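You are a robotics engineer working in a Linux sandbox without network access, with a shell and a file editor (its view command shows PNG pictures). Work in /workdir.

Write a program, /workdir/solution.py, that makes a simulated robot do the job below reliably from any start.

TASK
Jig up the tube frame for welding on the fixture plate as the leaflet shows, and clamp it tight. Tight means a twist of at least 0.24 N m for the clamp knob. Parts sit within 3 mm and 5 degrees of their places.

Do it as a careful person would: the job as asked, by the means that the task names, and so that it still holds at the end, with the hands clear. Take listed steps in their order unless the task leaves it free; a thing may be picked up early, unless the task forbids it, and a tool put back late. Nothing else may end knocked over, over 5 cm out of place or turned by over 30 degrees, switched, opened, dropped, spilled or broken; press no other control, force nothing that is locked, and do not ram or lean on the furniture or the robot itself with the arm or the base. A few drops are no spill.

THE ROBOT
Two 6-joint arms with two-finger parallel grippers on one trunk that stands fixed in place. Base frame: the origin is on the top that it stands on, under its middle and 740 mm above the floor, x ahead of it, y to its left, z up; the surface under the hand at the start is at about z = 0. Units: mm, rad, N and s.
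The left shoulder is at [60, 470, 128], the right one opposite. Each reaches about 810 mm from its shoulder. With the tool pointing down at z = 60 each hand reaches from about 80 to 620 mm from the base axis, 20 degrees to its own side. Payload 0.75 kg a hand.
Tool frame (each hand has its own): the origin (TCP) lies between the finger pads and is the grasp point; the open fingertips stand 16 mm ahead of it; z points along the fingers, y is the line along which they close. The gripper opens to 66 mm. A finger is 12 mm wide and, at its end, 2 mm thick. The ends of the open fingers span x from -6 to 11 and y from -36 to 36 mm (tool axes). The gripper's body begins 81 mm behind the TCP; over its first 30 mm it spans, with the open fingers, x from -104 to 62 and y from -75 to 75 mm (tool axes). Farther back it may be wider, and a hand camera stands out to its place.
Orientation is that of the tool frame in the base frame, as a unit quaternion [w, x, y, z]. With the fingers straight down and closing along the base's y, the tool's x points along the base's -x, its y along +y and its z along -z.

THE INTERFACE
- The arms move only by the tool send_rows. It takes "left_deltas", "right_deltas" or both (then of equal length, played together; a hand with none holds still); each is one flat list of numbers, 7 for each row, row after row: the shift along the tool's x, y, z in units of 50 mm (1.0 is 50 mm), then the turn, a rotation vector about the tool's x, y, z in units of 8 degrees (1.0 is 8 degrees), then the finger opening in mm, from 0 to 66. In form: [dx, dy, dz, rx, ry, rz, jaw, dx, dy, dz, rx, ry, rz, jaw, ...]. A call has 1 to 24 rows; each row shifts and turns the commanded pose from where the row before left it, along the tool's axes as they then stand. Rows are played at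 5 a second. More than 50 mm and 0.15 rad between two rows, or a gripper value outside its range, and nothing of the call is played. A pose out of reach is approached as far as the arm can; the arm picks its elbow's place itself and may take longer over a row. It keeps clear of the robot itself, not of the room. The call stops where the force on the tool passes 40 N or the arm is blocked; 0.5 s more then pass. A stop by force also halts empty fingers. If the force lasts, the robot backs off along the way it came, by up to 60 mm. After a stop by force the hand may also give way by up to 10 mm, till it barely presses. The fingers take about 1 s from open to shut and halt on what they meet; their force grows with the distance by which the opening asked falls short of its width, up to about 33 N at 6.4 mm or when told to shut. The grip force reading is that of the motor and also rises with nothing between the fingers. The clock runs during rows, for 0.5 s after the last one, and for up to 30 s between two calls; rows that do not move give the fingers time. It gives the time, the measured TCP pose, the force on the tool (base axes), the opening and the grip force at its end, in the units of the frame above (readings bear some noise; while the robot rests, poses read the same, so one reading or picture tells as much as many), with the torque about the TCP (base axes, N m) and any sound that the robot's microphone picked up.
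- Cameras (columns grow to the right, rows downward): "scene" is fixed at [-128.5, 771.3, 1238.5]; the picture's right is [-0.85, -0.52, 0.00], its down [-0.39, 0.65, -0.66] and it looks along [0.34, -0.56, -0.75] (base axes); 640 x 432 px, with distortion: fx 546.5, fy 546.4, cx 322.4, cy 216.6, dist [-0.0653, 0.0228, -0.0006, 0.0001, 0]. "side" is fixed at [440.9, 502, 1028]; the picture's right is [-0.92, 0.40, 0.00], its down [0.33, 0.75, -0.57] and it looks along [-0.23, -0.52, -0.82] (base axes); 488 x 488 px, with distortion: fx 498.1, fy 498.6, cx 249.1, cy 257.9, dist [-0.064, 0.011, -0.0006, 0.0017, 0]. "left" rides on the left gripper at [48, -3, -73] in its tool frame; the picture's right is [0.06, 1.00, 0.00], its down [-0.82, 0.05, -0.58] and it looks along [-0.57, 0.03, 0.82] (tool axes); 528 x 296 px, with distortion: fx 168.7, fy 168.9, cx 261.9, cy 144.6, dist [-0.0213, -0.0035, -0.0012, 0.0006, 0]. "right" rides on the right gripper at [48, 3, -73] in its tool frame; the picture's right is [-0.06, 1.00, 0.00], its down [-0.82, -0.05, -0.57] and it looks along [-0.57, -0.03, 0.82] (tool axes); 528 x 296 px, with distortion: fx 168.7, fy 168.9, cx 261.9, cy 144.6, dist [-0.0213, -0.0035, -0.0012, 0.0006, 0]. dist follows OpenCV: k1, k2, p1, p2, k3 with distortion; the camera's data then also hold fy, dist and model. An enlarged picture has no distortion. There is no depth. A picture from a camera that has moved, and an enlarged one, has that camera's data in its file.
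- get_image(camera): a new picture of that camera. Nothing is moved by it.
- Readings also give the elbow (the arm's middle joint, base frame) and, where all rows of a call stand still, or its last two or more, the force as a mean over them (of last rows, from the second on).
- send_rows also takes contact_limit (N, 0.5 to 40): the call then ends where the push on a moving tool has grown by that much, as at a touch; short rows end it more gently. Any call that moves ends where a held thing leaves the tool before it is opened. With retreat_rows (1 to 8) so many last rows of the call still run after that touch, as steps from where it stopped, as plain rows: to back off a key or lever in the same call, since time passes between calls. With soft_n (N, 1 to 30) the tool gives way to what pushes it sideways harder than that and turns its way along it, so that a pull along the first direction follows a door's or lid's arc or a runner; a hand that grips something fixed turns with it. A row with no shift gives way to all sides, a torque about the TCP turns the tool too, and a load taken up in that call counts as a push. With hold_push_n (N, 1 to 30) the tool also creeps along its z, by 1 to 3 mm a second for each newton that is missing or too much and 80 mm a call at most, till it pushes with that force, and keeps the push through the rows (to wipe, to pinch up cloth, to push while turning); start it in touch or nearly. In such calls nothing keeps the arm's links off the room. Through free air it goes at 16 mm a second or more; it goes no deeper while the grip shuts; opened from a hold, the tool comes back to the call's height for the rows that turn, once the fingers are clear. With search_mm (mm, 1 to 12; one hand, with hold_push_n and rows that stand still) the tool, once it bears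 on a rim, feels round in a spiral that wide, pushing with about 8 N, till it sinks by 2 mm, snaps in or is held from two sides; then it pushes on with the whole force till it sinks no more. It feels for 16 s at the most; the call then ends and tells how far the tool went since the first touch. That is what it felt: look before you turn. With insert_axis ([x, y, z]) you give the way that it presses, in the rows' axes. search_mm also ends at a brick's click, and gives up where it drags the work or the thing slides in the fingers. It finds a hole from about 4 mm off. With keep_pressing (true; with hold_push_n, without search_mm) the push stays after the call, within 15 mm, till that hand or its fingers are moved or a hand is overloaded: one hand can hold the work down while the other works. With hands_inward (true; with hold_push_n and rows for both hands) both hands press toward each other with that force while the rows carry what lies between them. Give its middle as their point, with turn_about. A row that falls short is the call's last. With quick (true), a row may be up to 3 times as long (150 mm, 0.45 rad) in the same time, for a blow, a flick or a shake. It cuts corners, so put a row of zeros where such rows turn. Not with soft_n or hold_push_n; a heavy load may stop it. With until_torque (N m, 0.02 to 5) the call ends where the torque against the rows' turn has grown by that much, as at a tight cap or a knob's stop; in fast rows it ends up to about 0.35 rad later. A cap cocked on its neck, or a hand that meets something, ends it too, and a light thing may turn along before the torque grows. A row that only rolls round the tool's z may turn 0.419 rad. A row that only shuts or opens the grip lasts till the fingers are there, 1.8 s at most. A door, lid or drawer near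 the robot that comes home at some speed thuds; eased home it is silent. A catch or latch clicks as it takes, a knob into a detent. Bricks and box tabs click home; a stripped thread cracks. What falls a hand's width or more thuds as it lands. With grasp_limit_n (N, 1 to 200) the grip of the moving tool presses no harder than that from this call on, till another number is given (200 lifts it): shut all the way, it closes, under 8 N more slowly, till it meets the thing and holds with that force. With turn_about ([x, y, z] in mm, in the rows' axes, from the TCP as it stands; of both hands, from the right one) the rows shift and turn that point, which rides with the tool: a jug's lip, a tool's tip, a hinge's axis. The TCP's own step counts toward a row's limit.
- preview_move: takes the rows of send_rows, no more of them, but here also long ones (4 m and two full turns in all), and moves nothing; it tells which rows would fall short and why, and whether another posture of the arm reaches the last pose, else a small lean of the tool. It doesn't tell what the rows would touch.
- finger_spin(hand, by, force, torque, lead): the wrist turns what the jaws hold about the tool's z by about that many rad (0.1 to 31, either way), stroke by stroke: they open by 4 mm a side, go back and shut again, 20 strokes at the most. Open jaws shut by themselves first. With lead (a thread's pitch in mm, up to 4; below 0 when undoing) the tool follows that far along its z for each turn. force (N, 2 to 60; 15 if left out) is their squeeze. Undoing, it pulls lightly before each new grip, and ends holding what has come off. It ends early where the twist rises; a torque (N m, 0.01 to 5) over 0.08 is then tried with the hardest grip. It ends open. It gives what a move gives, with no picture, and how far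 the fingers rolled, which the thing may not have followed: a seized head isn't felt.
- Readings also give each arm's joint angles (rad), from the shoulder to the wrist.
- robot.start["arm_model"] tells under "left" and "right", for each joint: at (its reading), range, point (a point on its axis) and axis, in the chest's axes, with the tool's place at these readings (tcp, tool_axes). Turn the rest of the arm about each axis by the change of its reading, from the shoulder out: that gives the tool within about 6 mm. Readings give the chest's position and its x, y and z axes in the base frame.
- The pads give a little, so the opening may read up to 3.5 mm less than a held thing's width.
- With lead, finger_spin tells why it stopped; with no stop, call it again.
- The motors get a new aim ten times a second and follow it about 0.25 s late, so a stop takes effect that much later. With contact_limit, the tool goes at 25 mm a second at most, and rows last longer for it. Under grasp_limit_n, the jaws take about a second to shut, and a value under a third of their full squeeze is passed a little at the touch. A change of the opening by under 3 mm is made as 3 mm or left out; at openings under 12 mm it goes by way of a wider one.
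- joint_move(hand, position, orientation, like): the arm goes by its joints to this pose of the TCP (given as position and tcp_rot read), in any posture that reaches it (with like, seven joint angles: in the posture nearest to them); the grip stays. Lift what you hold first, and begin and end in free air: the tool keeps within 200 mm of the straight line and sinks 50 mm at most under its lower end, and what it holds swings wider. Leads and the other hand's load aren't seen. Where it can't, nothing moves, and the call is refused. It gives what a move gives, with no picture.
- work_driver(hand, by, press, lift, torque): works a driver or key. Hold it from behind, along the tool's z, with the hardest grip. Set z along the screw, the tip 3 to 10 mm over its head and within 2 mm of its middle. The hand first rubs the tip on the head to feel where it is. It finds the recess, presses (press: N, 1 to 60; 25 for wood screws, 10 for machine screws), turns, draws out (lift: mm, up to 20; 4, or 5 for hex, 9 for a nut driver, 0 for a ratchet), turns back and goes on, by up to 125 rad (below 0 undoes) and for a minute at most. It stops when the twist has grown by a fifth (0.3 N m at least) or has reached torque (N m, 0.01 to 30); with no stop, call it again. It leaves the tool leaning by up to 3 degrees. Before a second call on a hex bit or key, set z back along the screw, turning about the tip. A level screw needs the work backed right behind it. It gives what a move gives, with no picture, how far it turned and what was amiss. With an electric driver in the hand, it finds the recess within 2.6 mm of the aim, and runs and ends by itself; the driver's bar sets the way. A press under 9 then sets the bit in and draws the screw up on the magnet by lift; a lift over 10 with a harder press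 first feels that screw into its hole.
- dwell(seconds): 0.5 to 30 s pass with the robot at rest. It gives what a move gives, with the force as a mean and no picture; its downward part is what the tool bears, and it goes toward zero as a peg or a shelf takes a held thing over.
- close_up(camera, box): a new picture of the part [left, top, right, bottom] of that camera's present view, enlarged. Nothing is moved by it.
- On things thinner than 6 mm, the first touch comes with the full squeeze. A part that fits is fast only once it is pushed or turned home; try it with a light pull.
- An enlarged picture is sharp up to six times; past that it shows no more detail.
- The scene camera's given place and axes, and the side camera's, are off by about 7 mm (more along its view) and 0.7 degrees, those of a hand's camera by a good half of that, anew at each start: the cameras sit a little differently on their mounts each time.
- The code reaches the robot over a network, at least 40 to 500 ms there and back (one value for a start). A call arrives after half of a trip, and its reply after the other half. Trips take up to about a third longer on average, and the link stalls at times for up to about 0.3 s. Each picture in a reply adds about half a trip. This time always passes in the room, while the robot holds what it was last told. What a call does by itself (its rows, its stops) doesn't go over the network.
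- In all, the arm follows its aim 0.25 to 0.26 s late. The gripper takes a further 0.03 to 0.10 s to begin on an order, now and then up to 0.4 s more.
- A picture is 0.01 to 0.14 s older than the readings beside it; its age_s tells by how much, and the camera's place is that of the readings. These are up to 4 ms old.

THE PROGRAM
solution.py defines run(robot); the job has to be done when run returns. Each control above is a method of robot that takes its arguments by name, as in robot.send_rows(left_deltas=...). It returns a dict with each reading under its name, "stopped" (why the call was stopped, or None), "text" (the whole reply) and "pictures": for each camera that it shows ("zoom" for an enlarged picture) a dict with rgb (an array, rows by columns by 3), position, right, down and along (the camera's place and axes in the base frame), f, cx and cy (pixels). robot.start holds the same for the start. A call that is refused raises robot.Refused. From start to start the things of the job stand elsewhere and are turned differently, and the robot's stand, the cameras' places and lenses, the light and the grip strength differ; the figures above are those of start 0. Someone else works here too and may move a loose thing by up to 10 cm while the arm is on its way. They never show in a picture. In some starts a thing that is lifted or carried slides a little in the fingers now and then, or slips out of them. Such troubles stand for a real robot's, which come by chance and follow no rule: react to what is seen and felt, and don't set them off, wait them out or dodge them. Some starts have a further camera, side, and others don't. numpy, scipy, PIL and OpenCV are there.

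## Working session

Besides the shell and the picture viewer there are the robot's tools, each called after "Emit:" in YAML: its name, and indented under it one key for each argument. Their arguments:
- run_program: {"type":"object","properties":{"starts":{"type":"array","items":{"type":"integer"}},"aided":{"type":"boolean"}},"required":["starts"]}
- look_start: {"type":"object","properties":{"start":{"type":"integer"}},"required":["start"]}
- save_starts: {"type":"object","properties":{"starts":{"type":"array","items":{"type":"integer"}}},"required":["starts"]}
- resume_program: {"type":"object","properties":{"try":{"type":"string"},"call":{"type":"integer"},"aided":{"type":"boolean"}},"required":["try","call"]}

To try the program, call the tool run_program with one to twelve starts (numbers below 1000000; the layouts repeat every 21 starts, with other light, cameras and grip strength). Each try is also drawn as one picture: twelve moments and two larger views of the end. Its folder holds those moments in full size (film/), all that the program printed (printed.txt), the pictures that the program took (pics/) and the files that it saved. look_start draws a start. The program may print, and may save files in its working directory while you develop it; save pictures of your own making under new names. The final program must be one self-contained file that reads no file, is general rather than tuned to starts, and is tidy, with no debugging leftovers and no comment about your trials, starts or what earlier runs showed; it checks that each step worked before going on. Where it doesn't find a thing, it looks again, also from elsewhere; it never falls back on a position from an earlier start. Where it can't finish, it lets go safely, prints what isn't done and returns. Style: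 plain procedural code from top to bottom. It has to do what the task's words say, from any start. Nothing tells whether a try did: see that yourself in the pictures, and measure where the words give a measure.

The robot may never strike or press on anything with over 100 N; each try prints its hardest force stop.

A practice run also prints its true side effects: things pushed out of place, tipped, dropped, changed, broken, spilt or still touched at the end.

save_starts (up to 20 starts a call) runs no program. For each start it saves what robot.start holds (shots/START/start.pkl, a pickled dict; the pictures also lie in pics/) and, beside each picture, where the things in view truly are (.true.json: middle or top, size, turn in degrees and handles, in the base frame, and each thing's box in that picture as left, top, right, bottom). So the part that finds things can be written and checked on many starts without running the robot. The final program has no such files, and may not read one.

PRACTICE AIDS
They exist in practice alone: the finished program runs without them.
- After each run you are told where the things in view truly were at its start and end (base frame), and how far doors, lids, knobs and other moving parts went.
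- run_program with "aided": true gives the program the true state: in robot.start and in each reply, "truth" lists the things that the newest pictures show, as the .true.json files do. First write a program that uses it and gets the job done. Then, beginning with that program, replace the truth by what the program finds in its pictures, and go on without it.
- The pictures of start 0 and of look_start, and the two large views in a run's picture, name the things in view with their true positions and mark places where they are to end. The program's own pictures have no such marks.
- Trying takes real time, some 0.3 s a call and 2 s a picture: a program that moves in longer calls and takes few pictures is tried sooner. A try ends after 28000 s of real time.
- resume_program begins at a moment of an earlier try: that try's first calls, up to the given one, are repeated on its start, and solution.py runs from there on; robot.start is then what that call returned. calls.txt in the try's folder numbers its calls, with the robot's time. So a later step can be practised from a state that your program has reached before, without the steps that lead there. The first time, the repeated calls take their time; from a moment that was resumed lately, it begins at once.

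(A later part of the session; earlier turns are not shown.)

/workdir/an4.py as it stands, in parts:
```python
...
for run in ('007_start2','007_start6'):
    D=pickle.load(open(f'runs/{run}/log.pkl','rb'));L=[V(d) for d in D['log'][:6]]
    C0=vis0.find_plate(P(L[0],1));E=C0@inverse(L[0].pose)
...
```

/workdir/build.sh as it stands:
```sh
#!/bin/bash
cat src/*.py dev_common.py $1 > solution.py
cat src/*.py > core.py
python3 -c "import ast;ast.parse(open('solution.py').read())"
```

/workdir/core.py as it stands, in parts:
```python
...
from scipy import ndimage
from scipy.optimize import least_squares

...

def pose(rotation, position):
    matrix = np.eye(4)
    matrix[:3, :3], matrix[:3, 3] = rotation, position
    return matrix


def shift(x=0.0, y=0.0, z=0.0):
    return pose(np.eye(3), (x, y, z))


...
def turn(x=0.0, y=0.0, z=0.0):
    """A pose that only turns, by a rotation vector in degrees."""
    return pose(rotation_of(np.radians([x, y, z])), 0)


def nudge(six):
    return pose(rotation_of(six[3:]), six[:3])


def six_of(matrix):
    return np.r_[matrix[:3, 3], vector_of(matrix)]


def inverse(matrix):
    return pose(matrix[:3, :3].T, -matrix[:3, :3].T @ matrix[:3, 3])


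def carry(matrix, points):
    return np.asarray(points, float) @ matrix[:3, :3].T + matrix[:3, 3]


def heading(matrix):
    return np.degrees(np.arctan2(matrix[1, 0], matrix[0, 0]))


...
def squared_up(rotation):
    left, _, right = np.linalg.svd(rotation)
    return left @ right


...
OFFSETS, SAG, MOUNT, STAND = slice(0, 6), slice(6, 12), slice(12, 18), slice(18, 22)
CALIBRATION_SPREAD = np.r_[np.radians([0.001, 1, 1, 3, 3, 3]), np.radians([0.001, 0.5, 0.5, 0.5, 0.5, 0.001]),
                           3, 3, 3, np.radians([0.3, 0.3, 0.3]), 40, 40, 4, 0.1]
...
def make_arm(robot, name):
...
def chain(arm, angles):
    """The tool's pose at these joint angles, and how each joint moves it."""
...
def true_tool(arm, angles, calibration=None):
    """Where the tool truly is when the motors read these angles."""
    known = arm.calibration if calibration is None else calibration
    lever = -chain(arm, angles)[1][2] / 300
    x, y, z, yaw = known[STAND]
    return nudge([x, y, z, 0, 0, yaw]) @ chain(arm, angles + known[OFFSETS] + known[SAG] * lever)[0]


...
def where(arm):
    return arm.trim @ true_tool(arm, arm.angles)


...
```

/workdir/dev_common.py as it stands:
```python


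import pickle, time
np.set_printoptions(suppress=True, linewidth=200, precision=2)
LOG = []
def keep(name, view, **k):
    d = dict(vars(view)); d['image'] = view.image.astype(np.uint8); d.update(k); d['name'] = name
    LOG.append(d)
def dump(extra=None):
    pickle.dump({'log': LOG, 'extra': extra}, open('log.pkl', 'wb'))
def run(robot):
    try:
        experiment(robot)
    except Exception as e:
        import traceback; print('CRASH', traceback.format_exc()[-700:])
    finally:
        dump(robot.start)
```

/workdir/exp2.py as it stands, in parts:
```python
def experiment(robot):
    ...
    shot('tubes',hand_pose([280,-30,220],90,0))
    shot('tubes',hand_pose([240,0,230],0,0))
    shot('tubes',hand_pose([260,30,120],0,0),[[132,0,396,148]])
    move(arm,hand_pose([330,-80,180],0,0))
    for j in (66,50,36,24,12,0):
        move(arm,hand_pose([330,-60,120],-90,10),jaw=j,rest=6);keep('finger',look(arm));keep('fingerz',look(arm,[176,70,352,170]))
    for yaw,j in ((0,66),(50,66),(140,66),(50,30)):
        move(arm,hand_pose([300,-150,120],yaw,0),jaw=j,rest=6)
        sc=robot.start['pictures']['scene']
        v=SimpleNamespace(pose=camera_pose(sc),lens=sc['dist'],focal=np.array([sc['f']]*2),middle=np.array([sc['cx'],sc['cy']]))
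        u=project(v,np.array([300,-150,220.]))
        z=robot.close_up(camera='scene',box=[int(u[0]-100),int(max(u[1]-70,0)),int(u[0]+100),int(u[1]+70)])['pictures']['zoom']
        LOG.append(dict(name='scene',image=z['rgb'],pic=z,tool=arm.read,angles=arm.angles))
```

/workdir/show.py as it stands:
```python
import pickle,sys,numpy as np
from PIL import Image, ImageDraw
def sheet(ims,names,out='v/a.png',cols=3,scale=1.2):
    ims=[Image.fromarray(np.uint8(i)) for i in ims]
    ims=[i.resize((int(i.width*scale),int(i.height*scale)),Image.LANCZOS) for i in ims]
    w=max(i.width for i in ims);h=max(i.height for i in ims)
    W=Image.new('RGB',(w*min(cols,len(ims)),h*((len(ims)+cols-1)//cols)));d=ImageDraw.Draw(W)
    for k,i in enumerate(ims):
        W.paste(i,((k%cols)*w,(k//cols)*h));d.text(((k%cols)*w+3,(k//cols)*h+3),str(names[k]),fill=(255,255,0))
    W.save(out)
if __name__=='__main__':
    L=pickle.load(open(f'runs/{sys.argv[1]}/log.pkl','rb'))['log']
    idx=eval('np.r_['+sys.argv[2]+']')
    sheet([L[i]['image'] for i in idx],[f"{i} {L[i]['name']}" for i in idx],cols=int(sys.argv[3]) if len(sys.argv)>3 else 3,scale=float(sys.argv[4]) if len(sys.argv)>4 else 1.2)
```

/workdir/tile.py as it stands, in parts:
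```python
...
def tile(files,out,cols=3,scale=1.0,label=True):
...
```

```bash
cd /workdir
cat > src/b_vision.py <<'E'


# ---------------------------------------------------------------- pictures

def camera_pose(picture):
    axes = np.array([picture["right"], picture["down"], picture["along"]]).T
    return pose(squared_up(axes), picture["position"])


def view_of(picture):
    """A picture in linear light, in which blur does not shift an edge, with its camera's data."""
    return SimpleNamespace(
        image=(picture["rgb"].astype(np.float32) / 255) ** 2.2, pose=camera_pose(picture),
        focal=np.array([picture["f"], picture.get("fy", picture["f"])]),
        middle=np.array([picture["cx"], picture["cy"]]) - 0.5,
        lens=np.array(picture.get("dist", np.zeros(5)), float), fingers=[])


def look(arm, box=None):
    """A view from the hand's camera, or an enlarged part of it, with the camera's true pose."""
    if box is None:
        view = view_of(arm.robot.get_image(camera=arm.name)["pictures"][arm.name])
    else:
        view = view_of(arm.robot.close_up(camera=arm.name, box=[int(edge) for edge in box])["pictures"]["zoom"])
    view.angles, view.gap = arm.angles, arm.gap
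    view.read = inverse(chain(arm, arm.angles)[0]) @ view.pose
    return locate_view(arm, view)


def locate_view(arm, view):
    view.mount = arm.mount @ nudge(arm.calibration[MOUNT])
    view.pose = arm.trim @ true_tool(arm, view.angles) @ view.read @ nudge(arm.calibration[MOUNT])
    view.fingers = [(inverse(view.mount) @ turn(z=side) @ shift(y=view.gap / 2), solid)
                    for side in (0, 180) for solid in FINGER]
    return view


def to_pixels(view, local):
    depth = np.maximum(local[..., 2], 1.0)
    x, y = local[..., 0] / depth, local[..., 1] / depth
    k1, k2, p1, p2, k3 = view.lens
    square = np.minimum(x * x + y * y, 4.5)
    gain = 1 + square * (k1 + square * (k2 + square * k3))
    bent = np.stack([x * gain + 2 * p1 * x * y + p2 * (square + 2 * x * x),
                     y * gain + p1 * (square + 2 * y * y) + 2 * p2 * x * y], -1)
    return bent * view.focal + view.middle


def project(view, points):
    return to_pixels(view, carry(inverse(view.pose), points))


def in_frame(view, pixels, margin):
    height, width = view.image.shape[:2]
    return ((pixels >= margin) & (pixels <= np.array([width, height]) - 1 - margin)).all(-1)


def sample(image, pixels):
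    pixels = pixels.astype(np.float32)
    return cv2.remap(image, pixels[..., 0], pixels[..., 1], cv2.INTER_LINEAR, borderMode=cv2.BORDER_REPLICATE)


# ---------------------------------------------------------------- shapes

def solid_of(corners):
    """A convex solid, as the planes that bound it."""
    return np.unique(ConvexHull(corners).equations.round(6), axis=0)


def block(half_x, half_y, low, high):
    return solid_of(list(itertools.product((-half_x, half_x), (-half_y, half_y), (low, high))))


def circle(radius, z, x=0.0, y=0.0, count=32):
    """Points along an edge: each row holds a point and the edge's direction there."""
    angle = (np.arange(count) + 0.5) * 2 * np.pi / count
    cos, sin = np.cos(angle), np.sin(angle)
    return np.c_[x + radius * cos, y + radius * sin, np.full(count, z), -sin, cos, np.zeros(count)]


def drum(radius, low, high, x=0.0):
    return solid_of(np.r_[circle(radius, low, x, count=16), circle(radius, high, x, count=16)][:, :3])


def segment(start, end, spacing=2.5):
    start, end = np.array(start, float), np.array(end, float)
    length = np.linalg.norm(end - start)
    share = np.linspace(1.5, length - 1.5, max(2, int(length / spacing)))[:, None] / length
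    return np.c_[start + share * (end - start), np.tile((end - start) / length, (len(share), 1))]


def rectangle(half_x, half_y, z):
    return np.concatenate([segment((-half_x, side * half_y, z), (half_x, side * half_y, z), 3.0) for side in (-1, 1)]
                          + [segment((side * half_x, -half_y, z), (side * half_x, half_y, z), 1.5) for side in (-1, 1)])


def flanks(eye, radius, low, high, x=0.0):
    """The two lines along which an upright cylinder is outlined, seen from the eye."""
    distance = np.hypot(eye[0] - x, eye[1])
    if distance < 1.2 * radius:
        return np.zeros((0, 6))
    angles = np.arctan2(eye[1], eye[0] - x) + np.arccos(radius / distance) * np.array([-1, 1])
    feet = np.c_[x + radius * np.cos(angles), radius * np.sin(angles)]
    return np.concatenate([segment((*foot, low), (*foot, high), 1.5) for foot in feet])


def blocked(eye, points, solid, margin):
    """Which of the points the solid, grown by the margin, hides from the eye."""
    room = margin - solid[:, 3] - solid[:, :3] @ eye
    rate = (points - eye) @ solid[:, :3].T
    reach = room / np.where(np.abs(rate) < 1e-9, 1e-9, rate)
    enter = np.where(rate < -1e-9, reach, 0).max(1)
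    return enter < np.where(rate >= -1e-9, reach, 1).min(1).clip(max=1)


def visible(view, points, others, margin=1.0):
    """Which points (base frame) are in the picture, with neither a finger nor one of the others in front."""
    local = carry(inverse(view.pose), points)
    seen = in_frame(view, to_pixels(view, local), 3) & (local[:, 2] > 20)
    screens = [(view.pose @ place, solid, 1.5) for place, solid in view.fingers]
    screens += [(other.pose, solid, margin) for other in others for solid in SHAPES[other.kind].solids]
    for place, solid, grown in screens:
        back = inverse(place)
        seen[seen] = ~blocked(carry(back, view.pose[:3, 3]), carry(back, points[seen]), solid, grown)
    return seen


def edges_in_view(view, kind, place, others):
    """The edge points of a thing, in its own frame, that this view can see."""
    shape = SHAPES[kind]
    eye = carry(inverse(place), view.pose[:3, 3])
    edges = np.concatenate([shape.edges] + [flanks(eye, *cylinder) for cylinder in shape.cylinders])
    for solid in shape.solids:
        edges = edges[~blocked(eye, edges[:, :3], solid, -0.15)]
    return edges[visible(view, carry(place, edges[:, :3]), others)]


# ---------------------------------------------------------------- fitting shapes to pictures

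def contrast_across(view, local, ahead, reach):
    """Pixels of edge points, their normals, steps along these and the picture's slope and level there."""
    pixels = to_pixels(view, local)
    along = to_pixels(view, ahead) - pixels
    normals = along[:, ::-1] * [1, -1] / (np.linalg.norm(along, axis=1)[:, None] + 1e-9)
    steps = np.arange(-reach - 2.5, reach + 2.6, 0.5)
    profile = sample(view.image, pixels[:, None] + steps[None, :, None] * normals[:, None])
    slope = np.linalg.norm(ndimage.gaussian_filter1d(profile, 1.7, axis=1, order=1), axis=2) * 2
    level = np.linalg.norm(ndimage.gaussian_filter1d(profile, 3.0, axis=1), axis=2) + 0.015
    return pixels, normals, steps, slope, level


def nearest_edges(view, local, ahead, reach):
    """For each point the best edge across it within reach (pixels): place, normal and clearness."""
    pixels, normals, steps, slope, level = contrast_across(view, local, ahead, reach)
    inner = slope[:, 1:-1]
    peak = (inner >= slope[:, :-2]) & (inner > slope[:, 2:]) & (np.abs(steps[1:-1]) <= reach)
    clear = np.where(peak, np.clip((inner / level[:, 1:-1] - 0.025) / 0.12, 0, 1), 0)
    best = (clear * np.exp(-(steps[1:-1] / reach) ** 2)).argmax(1)
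    rows = np.arange(len(best))
    before, at, after = slope[rows, best], slope[rows, best + 1], slope[rows, best + 2]
    offset = steps[best + 1] + 0.25 * np.clip((before - after) / np.minimum(before - 2 * at + after, -1e-9), -1, 1)
    return pixels + normals * offset[:, None], normals, clear[rows, best]


def fit_pose(views, kind, start, spread, others=(), reaches=(2.5, 1.5, 1.0, 0.6, 0.4), expected=None):
    """Fit a thing's edges to the views. The spread (mm and degrees, in its own frame) says how far it may
    lie from the expected pose; the reaches (mm) say how far its edges are sought, round by round."""
    expected = start if expected is None else expected
    stiffness = np.diag(1 / np.r_[spread[:3], np.radians(spread[3:])] ** 2)
    place, result = start, SimpleNamespace(pose=start, share=0.0, count=0, information=np.zeros((6, 6)), marks=[])
    for reach in reaches:
        marks = []
        for view in views:
            edges = edges_in_view(view, kind, place, others)
            if len(edges):
                local = inverse(view.pose) @ place
                points = carry(local, edges[:, :3])
                scale = view.focal[0] / np.median(points[:, 2])
                span = max(1.5, round(2 * reach * scale) / 2)
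                marks.append((view, edges[:, :3], span,
                              *nearest_edges(view, points, carry(local, edges[:, :3] + 0.1 * edges[:, 3:]), span)))
        if not marks:
            return result
        spans = np.concatenate([np.full(len(mark[1]), mark[2]) for mark in marks])
        clear = np.concatenate([mark[5] for mark in marks])
        for _ in range(3):
            errors = edge_errors(marks, place)
            slopes = np.array([(errors - edge_errors(marks, place @ nudge(step))) / step.sum()
                               for step in np.diag([0.01] * 3 + [1e-4] * 3)]).T
            weights = clear / (1 + (3 * errors / spans) ** 2) ** 2 / (0.6 * spans) ** 2
            information = (slopes.T * weights) @ slopes
            pull = (slopes.T * weights) @ errors - stiffness @ six_of(inverse(expected) @ place)
            place = place @ nudge(np.linalg.solve(information + stiffness, pull))
        good = (clear > 0.15) & (np.abs(errors) < 0.6 * spans)
        result = SimpleNamespace(pose=place, share=good.mean(), count=good.sum(), information=information, marks=marks)
    return result


def edge_errors(marks, place):
    return np.concatenate([((found - project(view, carry(place, points))) * normals).sum(1)
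                           for view, points, _, found, normals, _ in marks])


def from_above(view, corner, size, z, grain=1.0):
    """The view laid onto a level plane (rows along x, columns along y), and where it shows that plane."""
    grid = np.stack(np.meshgrid(*[corner[k] + grain * np.arange(int(size[k] / grain)) for k in (0, 1)], [z],
                                indexing="ij"), -1)[:, :, 0]
    coarse = grid[::4, ::4]
    seen = visible(view, coarse.reshape(-1, 3), []).reshape(coarse.shape[:2])
    seen = ndimage.binary_erosion(seen, border_value=1).repeat(4, 0).repeat(4, 1)[:grid.shape[0], :grid.shape[1]]
    return sample(view.image, project(view, grid)), seen
E
cat > src/c_parts.py <<'E'


# ---------------------------------------------------------------- the things of the job

PLATE_TOP, RACK_TOP = 34.0, 20.0
HOLES = np.array([(x, y, 0.0) for x in range(-100, 101, 50) for y in range(-125, 126, 50)])
BUSHES = (HOLES[:, 0] == 0) & (np.abs(HOLES[:, 1]) == 75)

FINGER = [solid_of([(x * wide, y, z) for x in (-1, 1) for wide, y, z in outline]) for outline in (
    [(7, 0, 17), (7, 3, 17), (22, 0, -50), (22, 36, -50)],
    [(27, 0, -38), (27, 36, -38), (27, 0, -85), (27, 42, -85)])]

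SHAPES = {
    "plate": SimpleNamespace(
        edges=np.concatenate([circle(9.5 if bush else 8.17, 0, x, y, 20) for (x, y, _), bush in zip(HOLES, BUSHES)]),
        solids=[block(125, 150, -PLATE_TOP, -1.2)], cylinders=[]),
}


def thing(kind, place):
    return SimpleNamespace(kind=kind, pose=place)
E
cat > src/d_calib.py <<'E'


# ---------------------------------------------------------------- finding the plate and calibrating the arms

BENCH_CORNER, BENCH_SIZE = np.array([40.0, -640.0]), np.array([560.0, 940.0])


def peaks(score, size, floor):
    found = np.argwhere((score == ndimage.maximum_filter(score, size)) & (score > floor))
    return found[np.argsort(-score[tuple(found.T)])]


def spot_plate(view):
    """The plate's pose from its two brass bushes and the holes round them, or None."""
    top, seen = from_above(view, BENCH_CORNER, BENCH_SIZE, PLATE_TOP)
    top = np.log(top + 0.004)
    yellow, grey = (top[..., 0] + top[..., 1]) / 2 - top[..., 2], top.mean(2)
    rim = np.abs(np.hypot(*np.mgrid[-23:24, -23:24]) - 22) < 0.7
    bush = seen * np.minimum(*[ndimage.gaussian_filter(layer, 5) - cv2.dilate(ndimage.gaussian_filter(layer, 2),
                                                                              rim.astype(np.uint8))
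                               for layer in (yellow, grey)])
    hole = seen * (ndimage.gaussian_filter(grey, 12) - ndimage.gaussian_filter(grey, 4))
    best, best_score = None, 0.1
    for first, second in itertools.permutations(peaks(bush, 21, 0.1)[:12], 2):
        across = (second - first) / 150
        if across[1] > 0 and 0.88 < np.linalg.norm(across) < 1.12:
            cells = (first + second) / 2 + HOLES[:, :2] @ [[across[1], -across[0]], across]
            score = np.minimum(ndimage.map_coordinates(hole, cells[~BUSHES].T, order=1), 0.3).mean()
            if score > best_score:
                best, best_score = cells, score
    if best is None:
        return None
    holes, spots = [], []
    for place, cell, brass in zip(HOLES, best.round().astype(int), BUSHES):
        patch = (bush if brass else hole)[max(cell[0] - 8, 0):cell[0] + 9, max(cell[1] - 8, 0):cell[1] + 9]
        if patch.shape == (17, 17) and patch[1:-1, 1:-1].max() >= max(patch.max(), 0.1):
            holes.append(place)
            spots.append([*(BENCH_CORNER + cell - 8 + np.unravel_index(patch.argmax(), patch.shape)), PLATE_TOP])
    if len(holes) < 14:
        return None
    across = best[-1] - best[-6]
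    guess = shift(*(BENCH_CORNER + best.mean(0)), PLATE_TOP) @ turn(z=np.degrees(np.arctan2(-across[0], across[1])))
    pixels = project(view, spots)
    fit = least_squares(lambda six: (project(view, carry(guess @ nudge(six), holes)) - pixels).ravel(),
                        np.zeros(6), loss="cauchy", x_scale=[1, 1, 1, 0.003, 0.003, 0.003])
    return guess @ nudge(fit.x)


def search_shift(views, kind, start, moves, others):
    """Of the given small moves of a thing, the pose whose edges lie best on those of the views."""
    scores = np.zeros(len(moves))
    for view in views:
        edges = edges_in_view(view, kind, start, others)
        edges = edges[::1 + len(edges) // 200]
        soft = cv2.GaussianBlur(view.image, (0, 0), 1.3)
        level = np.linalg.norm(cv2.GaussianBlur(view.image, (0, 0), 2.5), axis=2, keepdims=True) + 0.015
        slope_y, slope_x = [slope / level for slope in np.gradient(soft, axis=(0, 1))]
        if len(edges):
            places = inverse(view.pose) @ start @ np.array(moves)
            pixels, ahead = [to_pixels(view, points @ places[:, :3, :3].transpose(0, 2, 1) + places[:, None, :3, 3])
                             for points in (edges[:, :3], edges[:, :3] + 0.1 * edges[:, 3:])]
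            along = (ahead - pixels) / (np.linalg.norm(ahead - pixels, axis=2, keepdims=True) + 1e-9)
            across = sample(slope_x, pixels) * along[..., 1:] - sample(slope_y, pixels) * along[..., :1]
            scores += (np.tanh(np.linalg.norm(across, axis=2) / 0.12) * in_frame(view, pixels, 1)).sum(1)
    return start @ moves[scores.argmax()]


def sight_plate(arm, plate, view, start, others=(), doubt=0.0):
    """Fit the plate in a view and keep what that tells about the arm. Gives whether it was seen."""
    if doubt:
        steps = np.arange(-doubt, doubt + 0.1, 1.5)
        start = search_shift([view], "plate", start, [shift(x, y) for x in steps for y in steps], others)
    reaches = (4, 3, 2, 1.5, 1, 0.7) if doubt else (1.5, 1, 0.7)
    fit = fit_pose([view], "plate", start, np.array([3, 3, 3, 1, 1, 1]) * (3 if doubt else 0.5), others, reaches)
    if fit.count < 40 or fit.share < 0.6:
        return False
    floor = np.diag(np.r_[np.full(3, 0.12), np.radians([0.03] * 3)] ** 2)
    doubts = np.linalg.inv(fit.information + np.eye(6) * 1e-4) + floor
    arm.sightings.append((view.angles, view.read, inverse(view.pose) @ fit.pose, np.linalg.cholesky(np.linalg.inv(doubts)).T))
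    recalibrate(arm, plate)
    return True


def recalibrate(arm, plate):
    """Find the joint offsets, sag, camera mount and stand that explain all sightings of the plate."""
    def errors(known):
        rows = [weight @ six_of(inverse(true_tool(arm, angles, known) @ read @ nudge(known[MOUNT]) @ seen) @ plate.pose)
                for angles, read, seen, weight in arm.sightings]
        return np.concatenate(rows + [known / CALIBRATION_SPREAD])

    arm.calibration = least_squares(errors, arm.calibration, x_scale=CALIBRATION_SPREAD, max_nfev=6).x
E
sed -i 's/^from scipy.optimize import least_squares/from scipy.optimize import least_squares\nfrom scipy.spatial import ConvexHull/' src/a_base.py
python3 - <<'E'
s=open('/workdir/dev_common.py').read()
s=s.replace("view.image.astype(np.uint8)","np.round(view.image**(1/2.2)*255).astype(np.uint8)")
open('/workdir/dev_common.py','w').write(s)
E
cat > off.py <<'E'
import pickle,sys,time
from core import *
from show import sheet
np.set_printoptions(suppress=True,linewidth=200,precision=2)
def V(d,old=False):
    v=SimpleNamespace(**d);v.image=(v.image.astype(np.float32)/255)**2.2
    if old: v.middle=v.middle-.5
    return v
def rgb(v): return np.uint8(np.round(np.clip(v.image,0,1)**(1/2.2)*255))
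def d6(T): return six_of(T)*[1,1,1,57.3,57.3,57.3]
def draw(v,items,s=2,fingers=False):
    im=cv2.resize(rgb(v),None,fx=s,fy=s,interpolation=cv2.INTER_CUBIC)
    if fingers:
        H,W=v.image.shape[:2];g=np.stack(np.meshgrid(np.arange(0,W,3),np.arange(0,H,3)),-1).reshape(-1,2)
        K=np.array([[v.focal[0],0,v.middle[0]],[0,v.focal[1],v.middle[1]],[0,0,1]])
        n=cv2.undistortPoints(g[:,None].astype(float),K,v.lens)[:,0]
        ok=visible(v,carry(v.pose,np.c_[n,np.ones(len(n))]*300),[])
        for u in g[~ok]: im[u[1]*s,u[0]*s]=(255,0,255)
    for pts,col in items:
        for u in (project(v,pts)+.5)*s-.5 if len(pts) else []:
            if np.isfinite(u).all() and abs(u).max()<1e4: cv2.circle(im,(int(u[0]*16),int(u[1]*16)),14,col,-1,cv2.LINE_AA,4)
    return im
def model(v,kind,T,others=(),col=(0,255,0)):
    return carry(T,edges_in_view(v,kind,T,others)[:,:3]),col
def calib007(run,verbose=False):
    D=pickle.load(open(f'runs/{run}/log.pkl','rb'));arm=make_arm(SimpleNamespace(start=D['extra']),'right')
    L=[V(d,True) for d in D['log'] if d['name']!='scene']
    v=locate_view(arm,L[0]);P=spot_plate(v);plate=thing('plate',shift(*P[:2,3],PLATE_TOP)@turn(z=heading(P)))
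    sight_plate(arm,plate,v,P,doubt=3)
    for v in L[1:20]:
        t=time.time();locate_view(arm,v);ok=sight_plate(arm,plate,v,plate.pose,doubt=12)
        if verbose: print(v.name,ok,d6(inverse(plate.pose)@v.pose@arm.sightings[-1][2]),round(time.time()-t,2))
    x,y,z,yaw=arm.calibration[STAND];plate.pose=inverse(nudge([x,y,0,0,0,yaw]))@plate.pose;arm.calibration[STAND]=[0,0,z,0]
    for v in L: locate_view(arm,v)
    return D,arm,plate,L
E
cat > an5.py <<'E'
from off import *
for run in ('007_start2','007_start6'):
    D,arm,plate,L=calib007(run,run[-1]=='6')
    c=arm.calibration;print('dq',np.degrees(c[:6]),'sag',np.degrees(c[6:12]),'mount',c[12:15],np.degrees(c[15:18]),c[18:],d6(plate.pose))
    R=np.array([d6(inverse(plate.pose)@true_tool(arm,a)@r@nudge(c[MOUNT])@s) for a,r,s,w in arm.sightings]);print(R.std(0),abs(R).max(0))
sheet([draw(L[i],[model(L[i],'plate',plate.pose)],1,True) for i in (0,8,39,45,46,49)],range(6))
E
./build.sh exp2.py; python3 an5.py
```

```text
Traceback (most recent call last):
  File "/workdir/an5.py", line 3, in <module>
    D,arm,plate,L=calib007(run,run[-1]=='6')
                  ~~~~~~~~^^^^^^^^^^^^^^^^^^
  File "/workdir/off.py", line 28, in calib007
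    v=locate_view(arm,L[0]);P=spot_plate(v);plate=thing('plate',shift(*P[:2,3],PLATE_TOP)@turn(z=heading(P)))
                                                                       ~^^^^^^
TypeError: 'NoneType' object is not subscriptable
```

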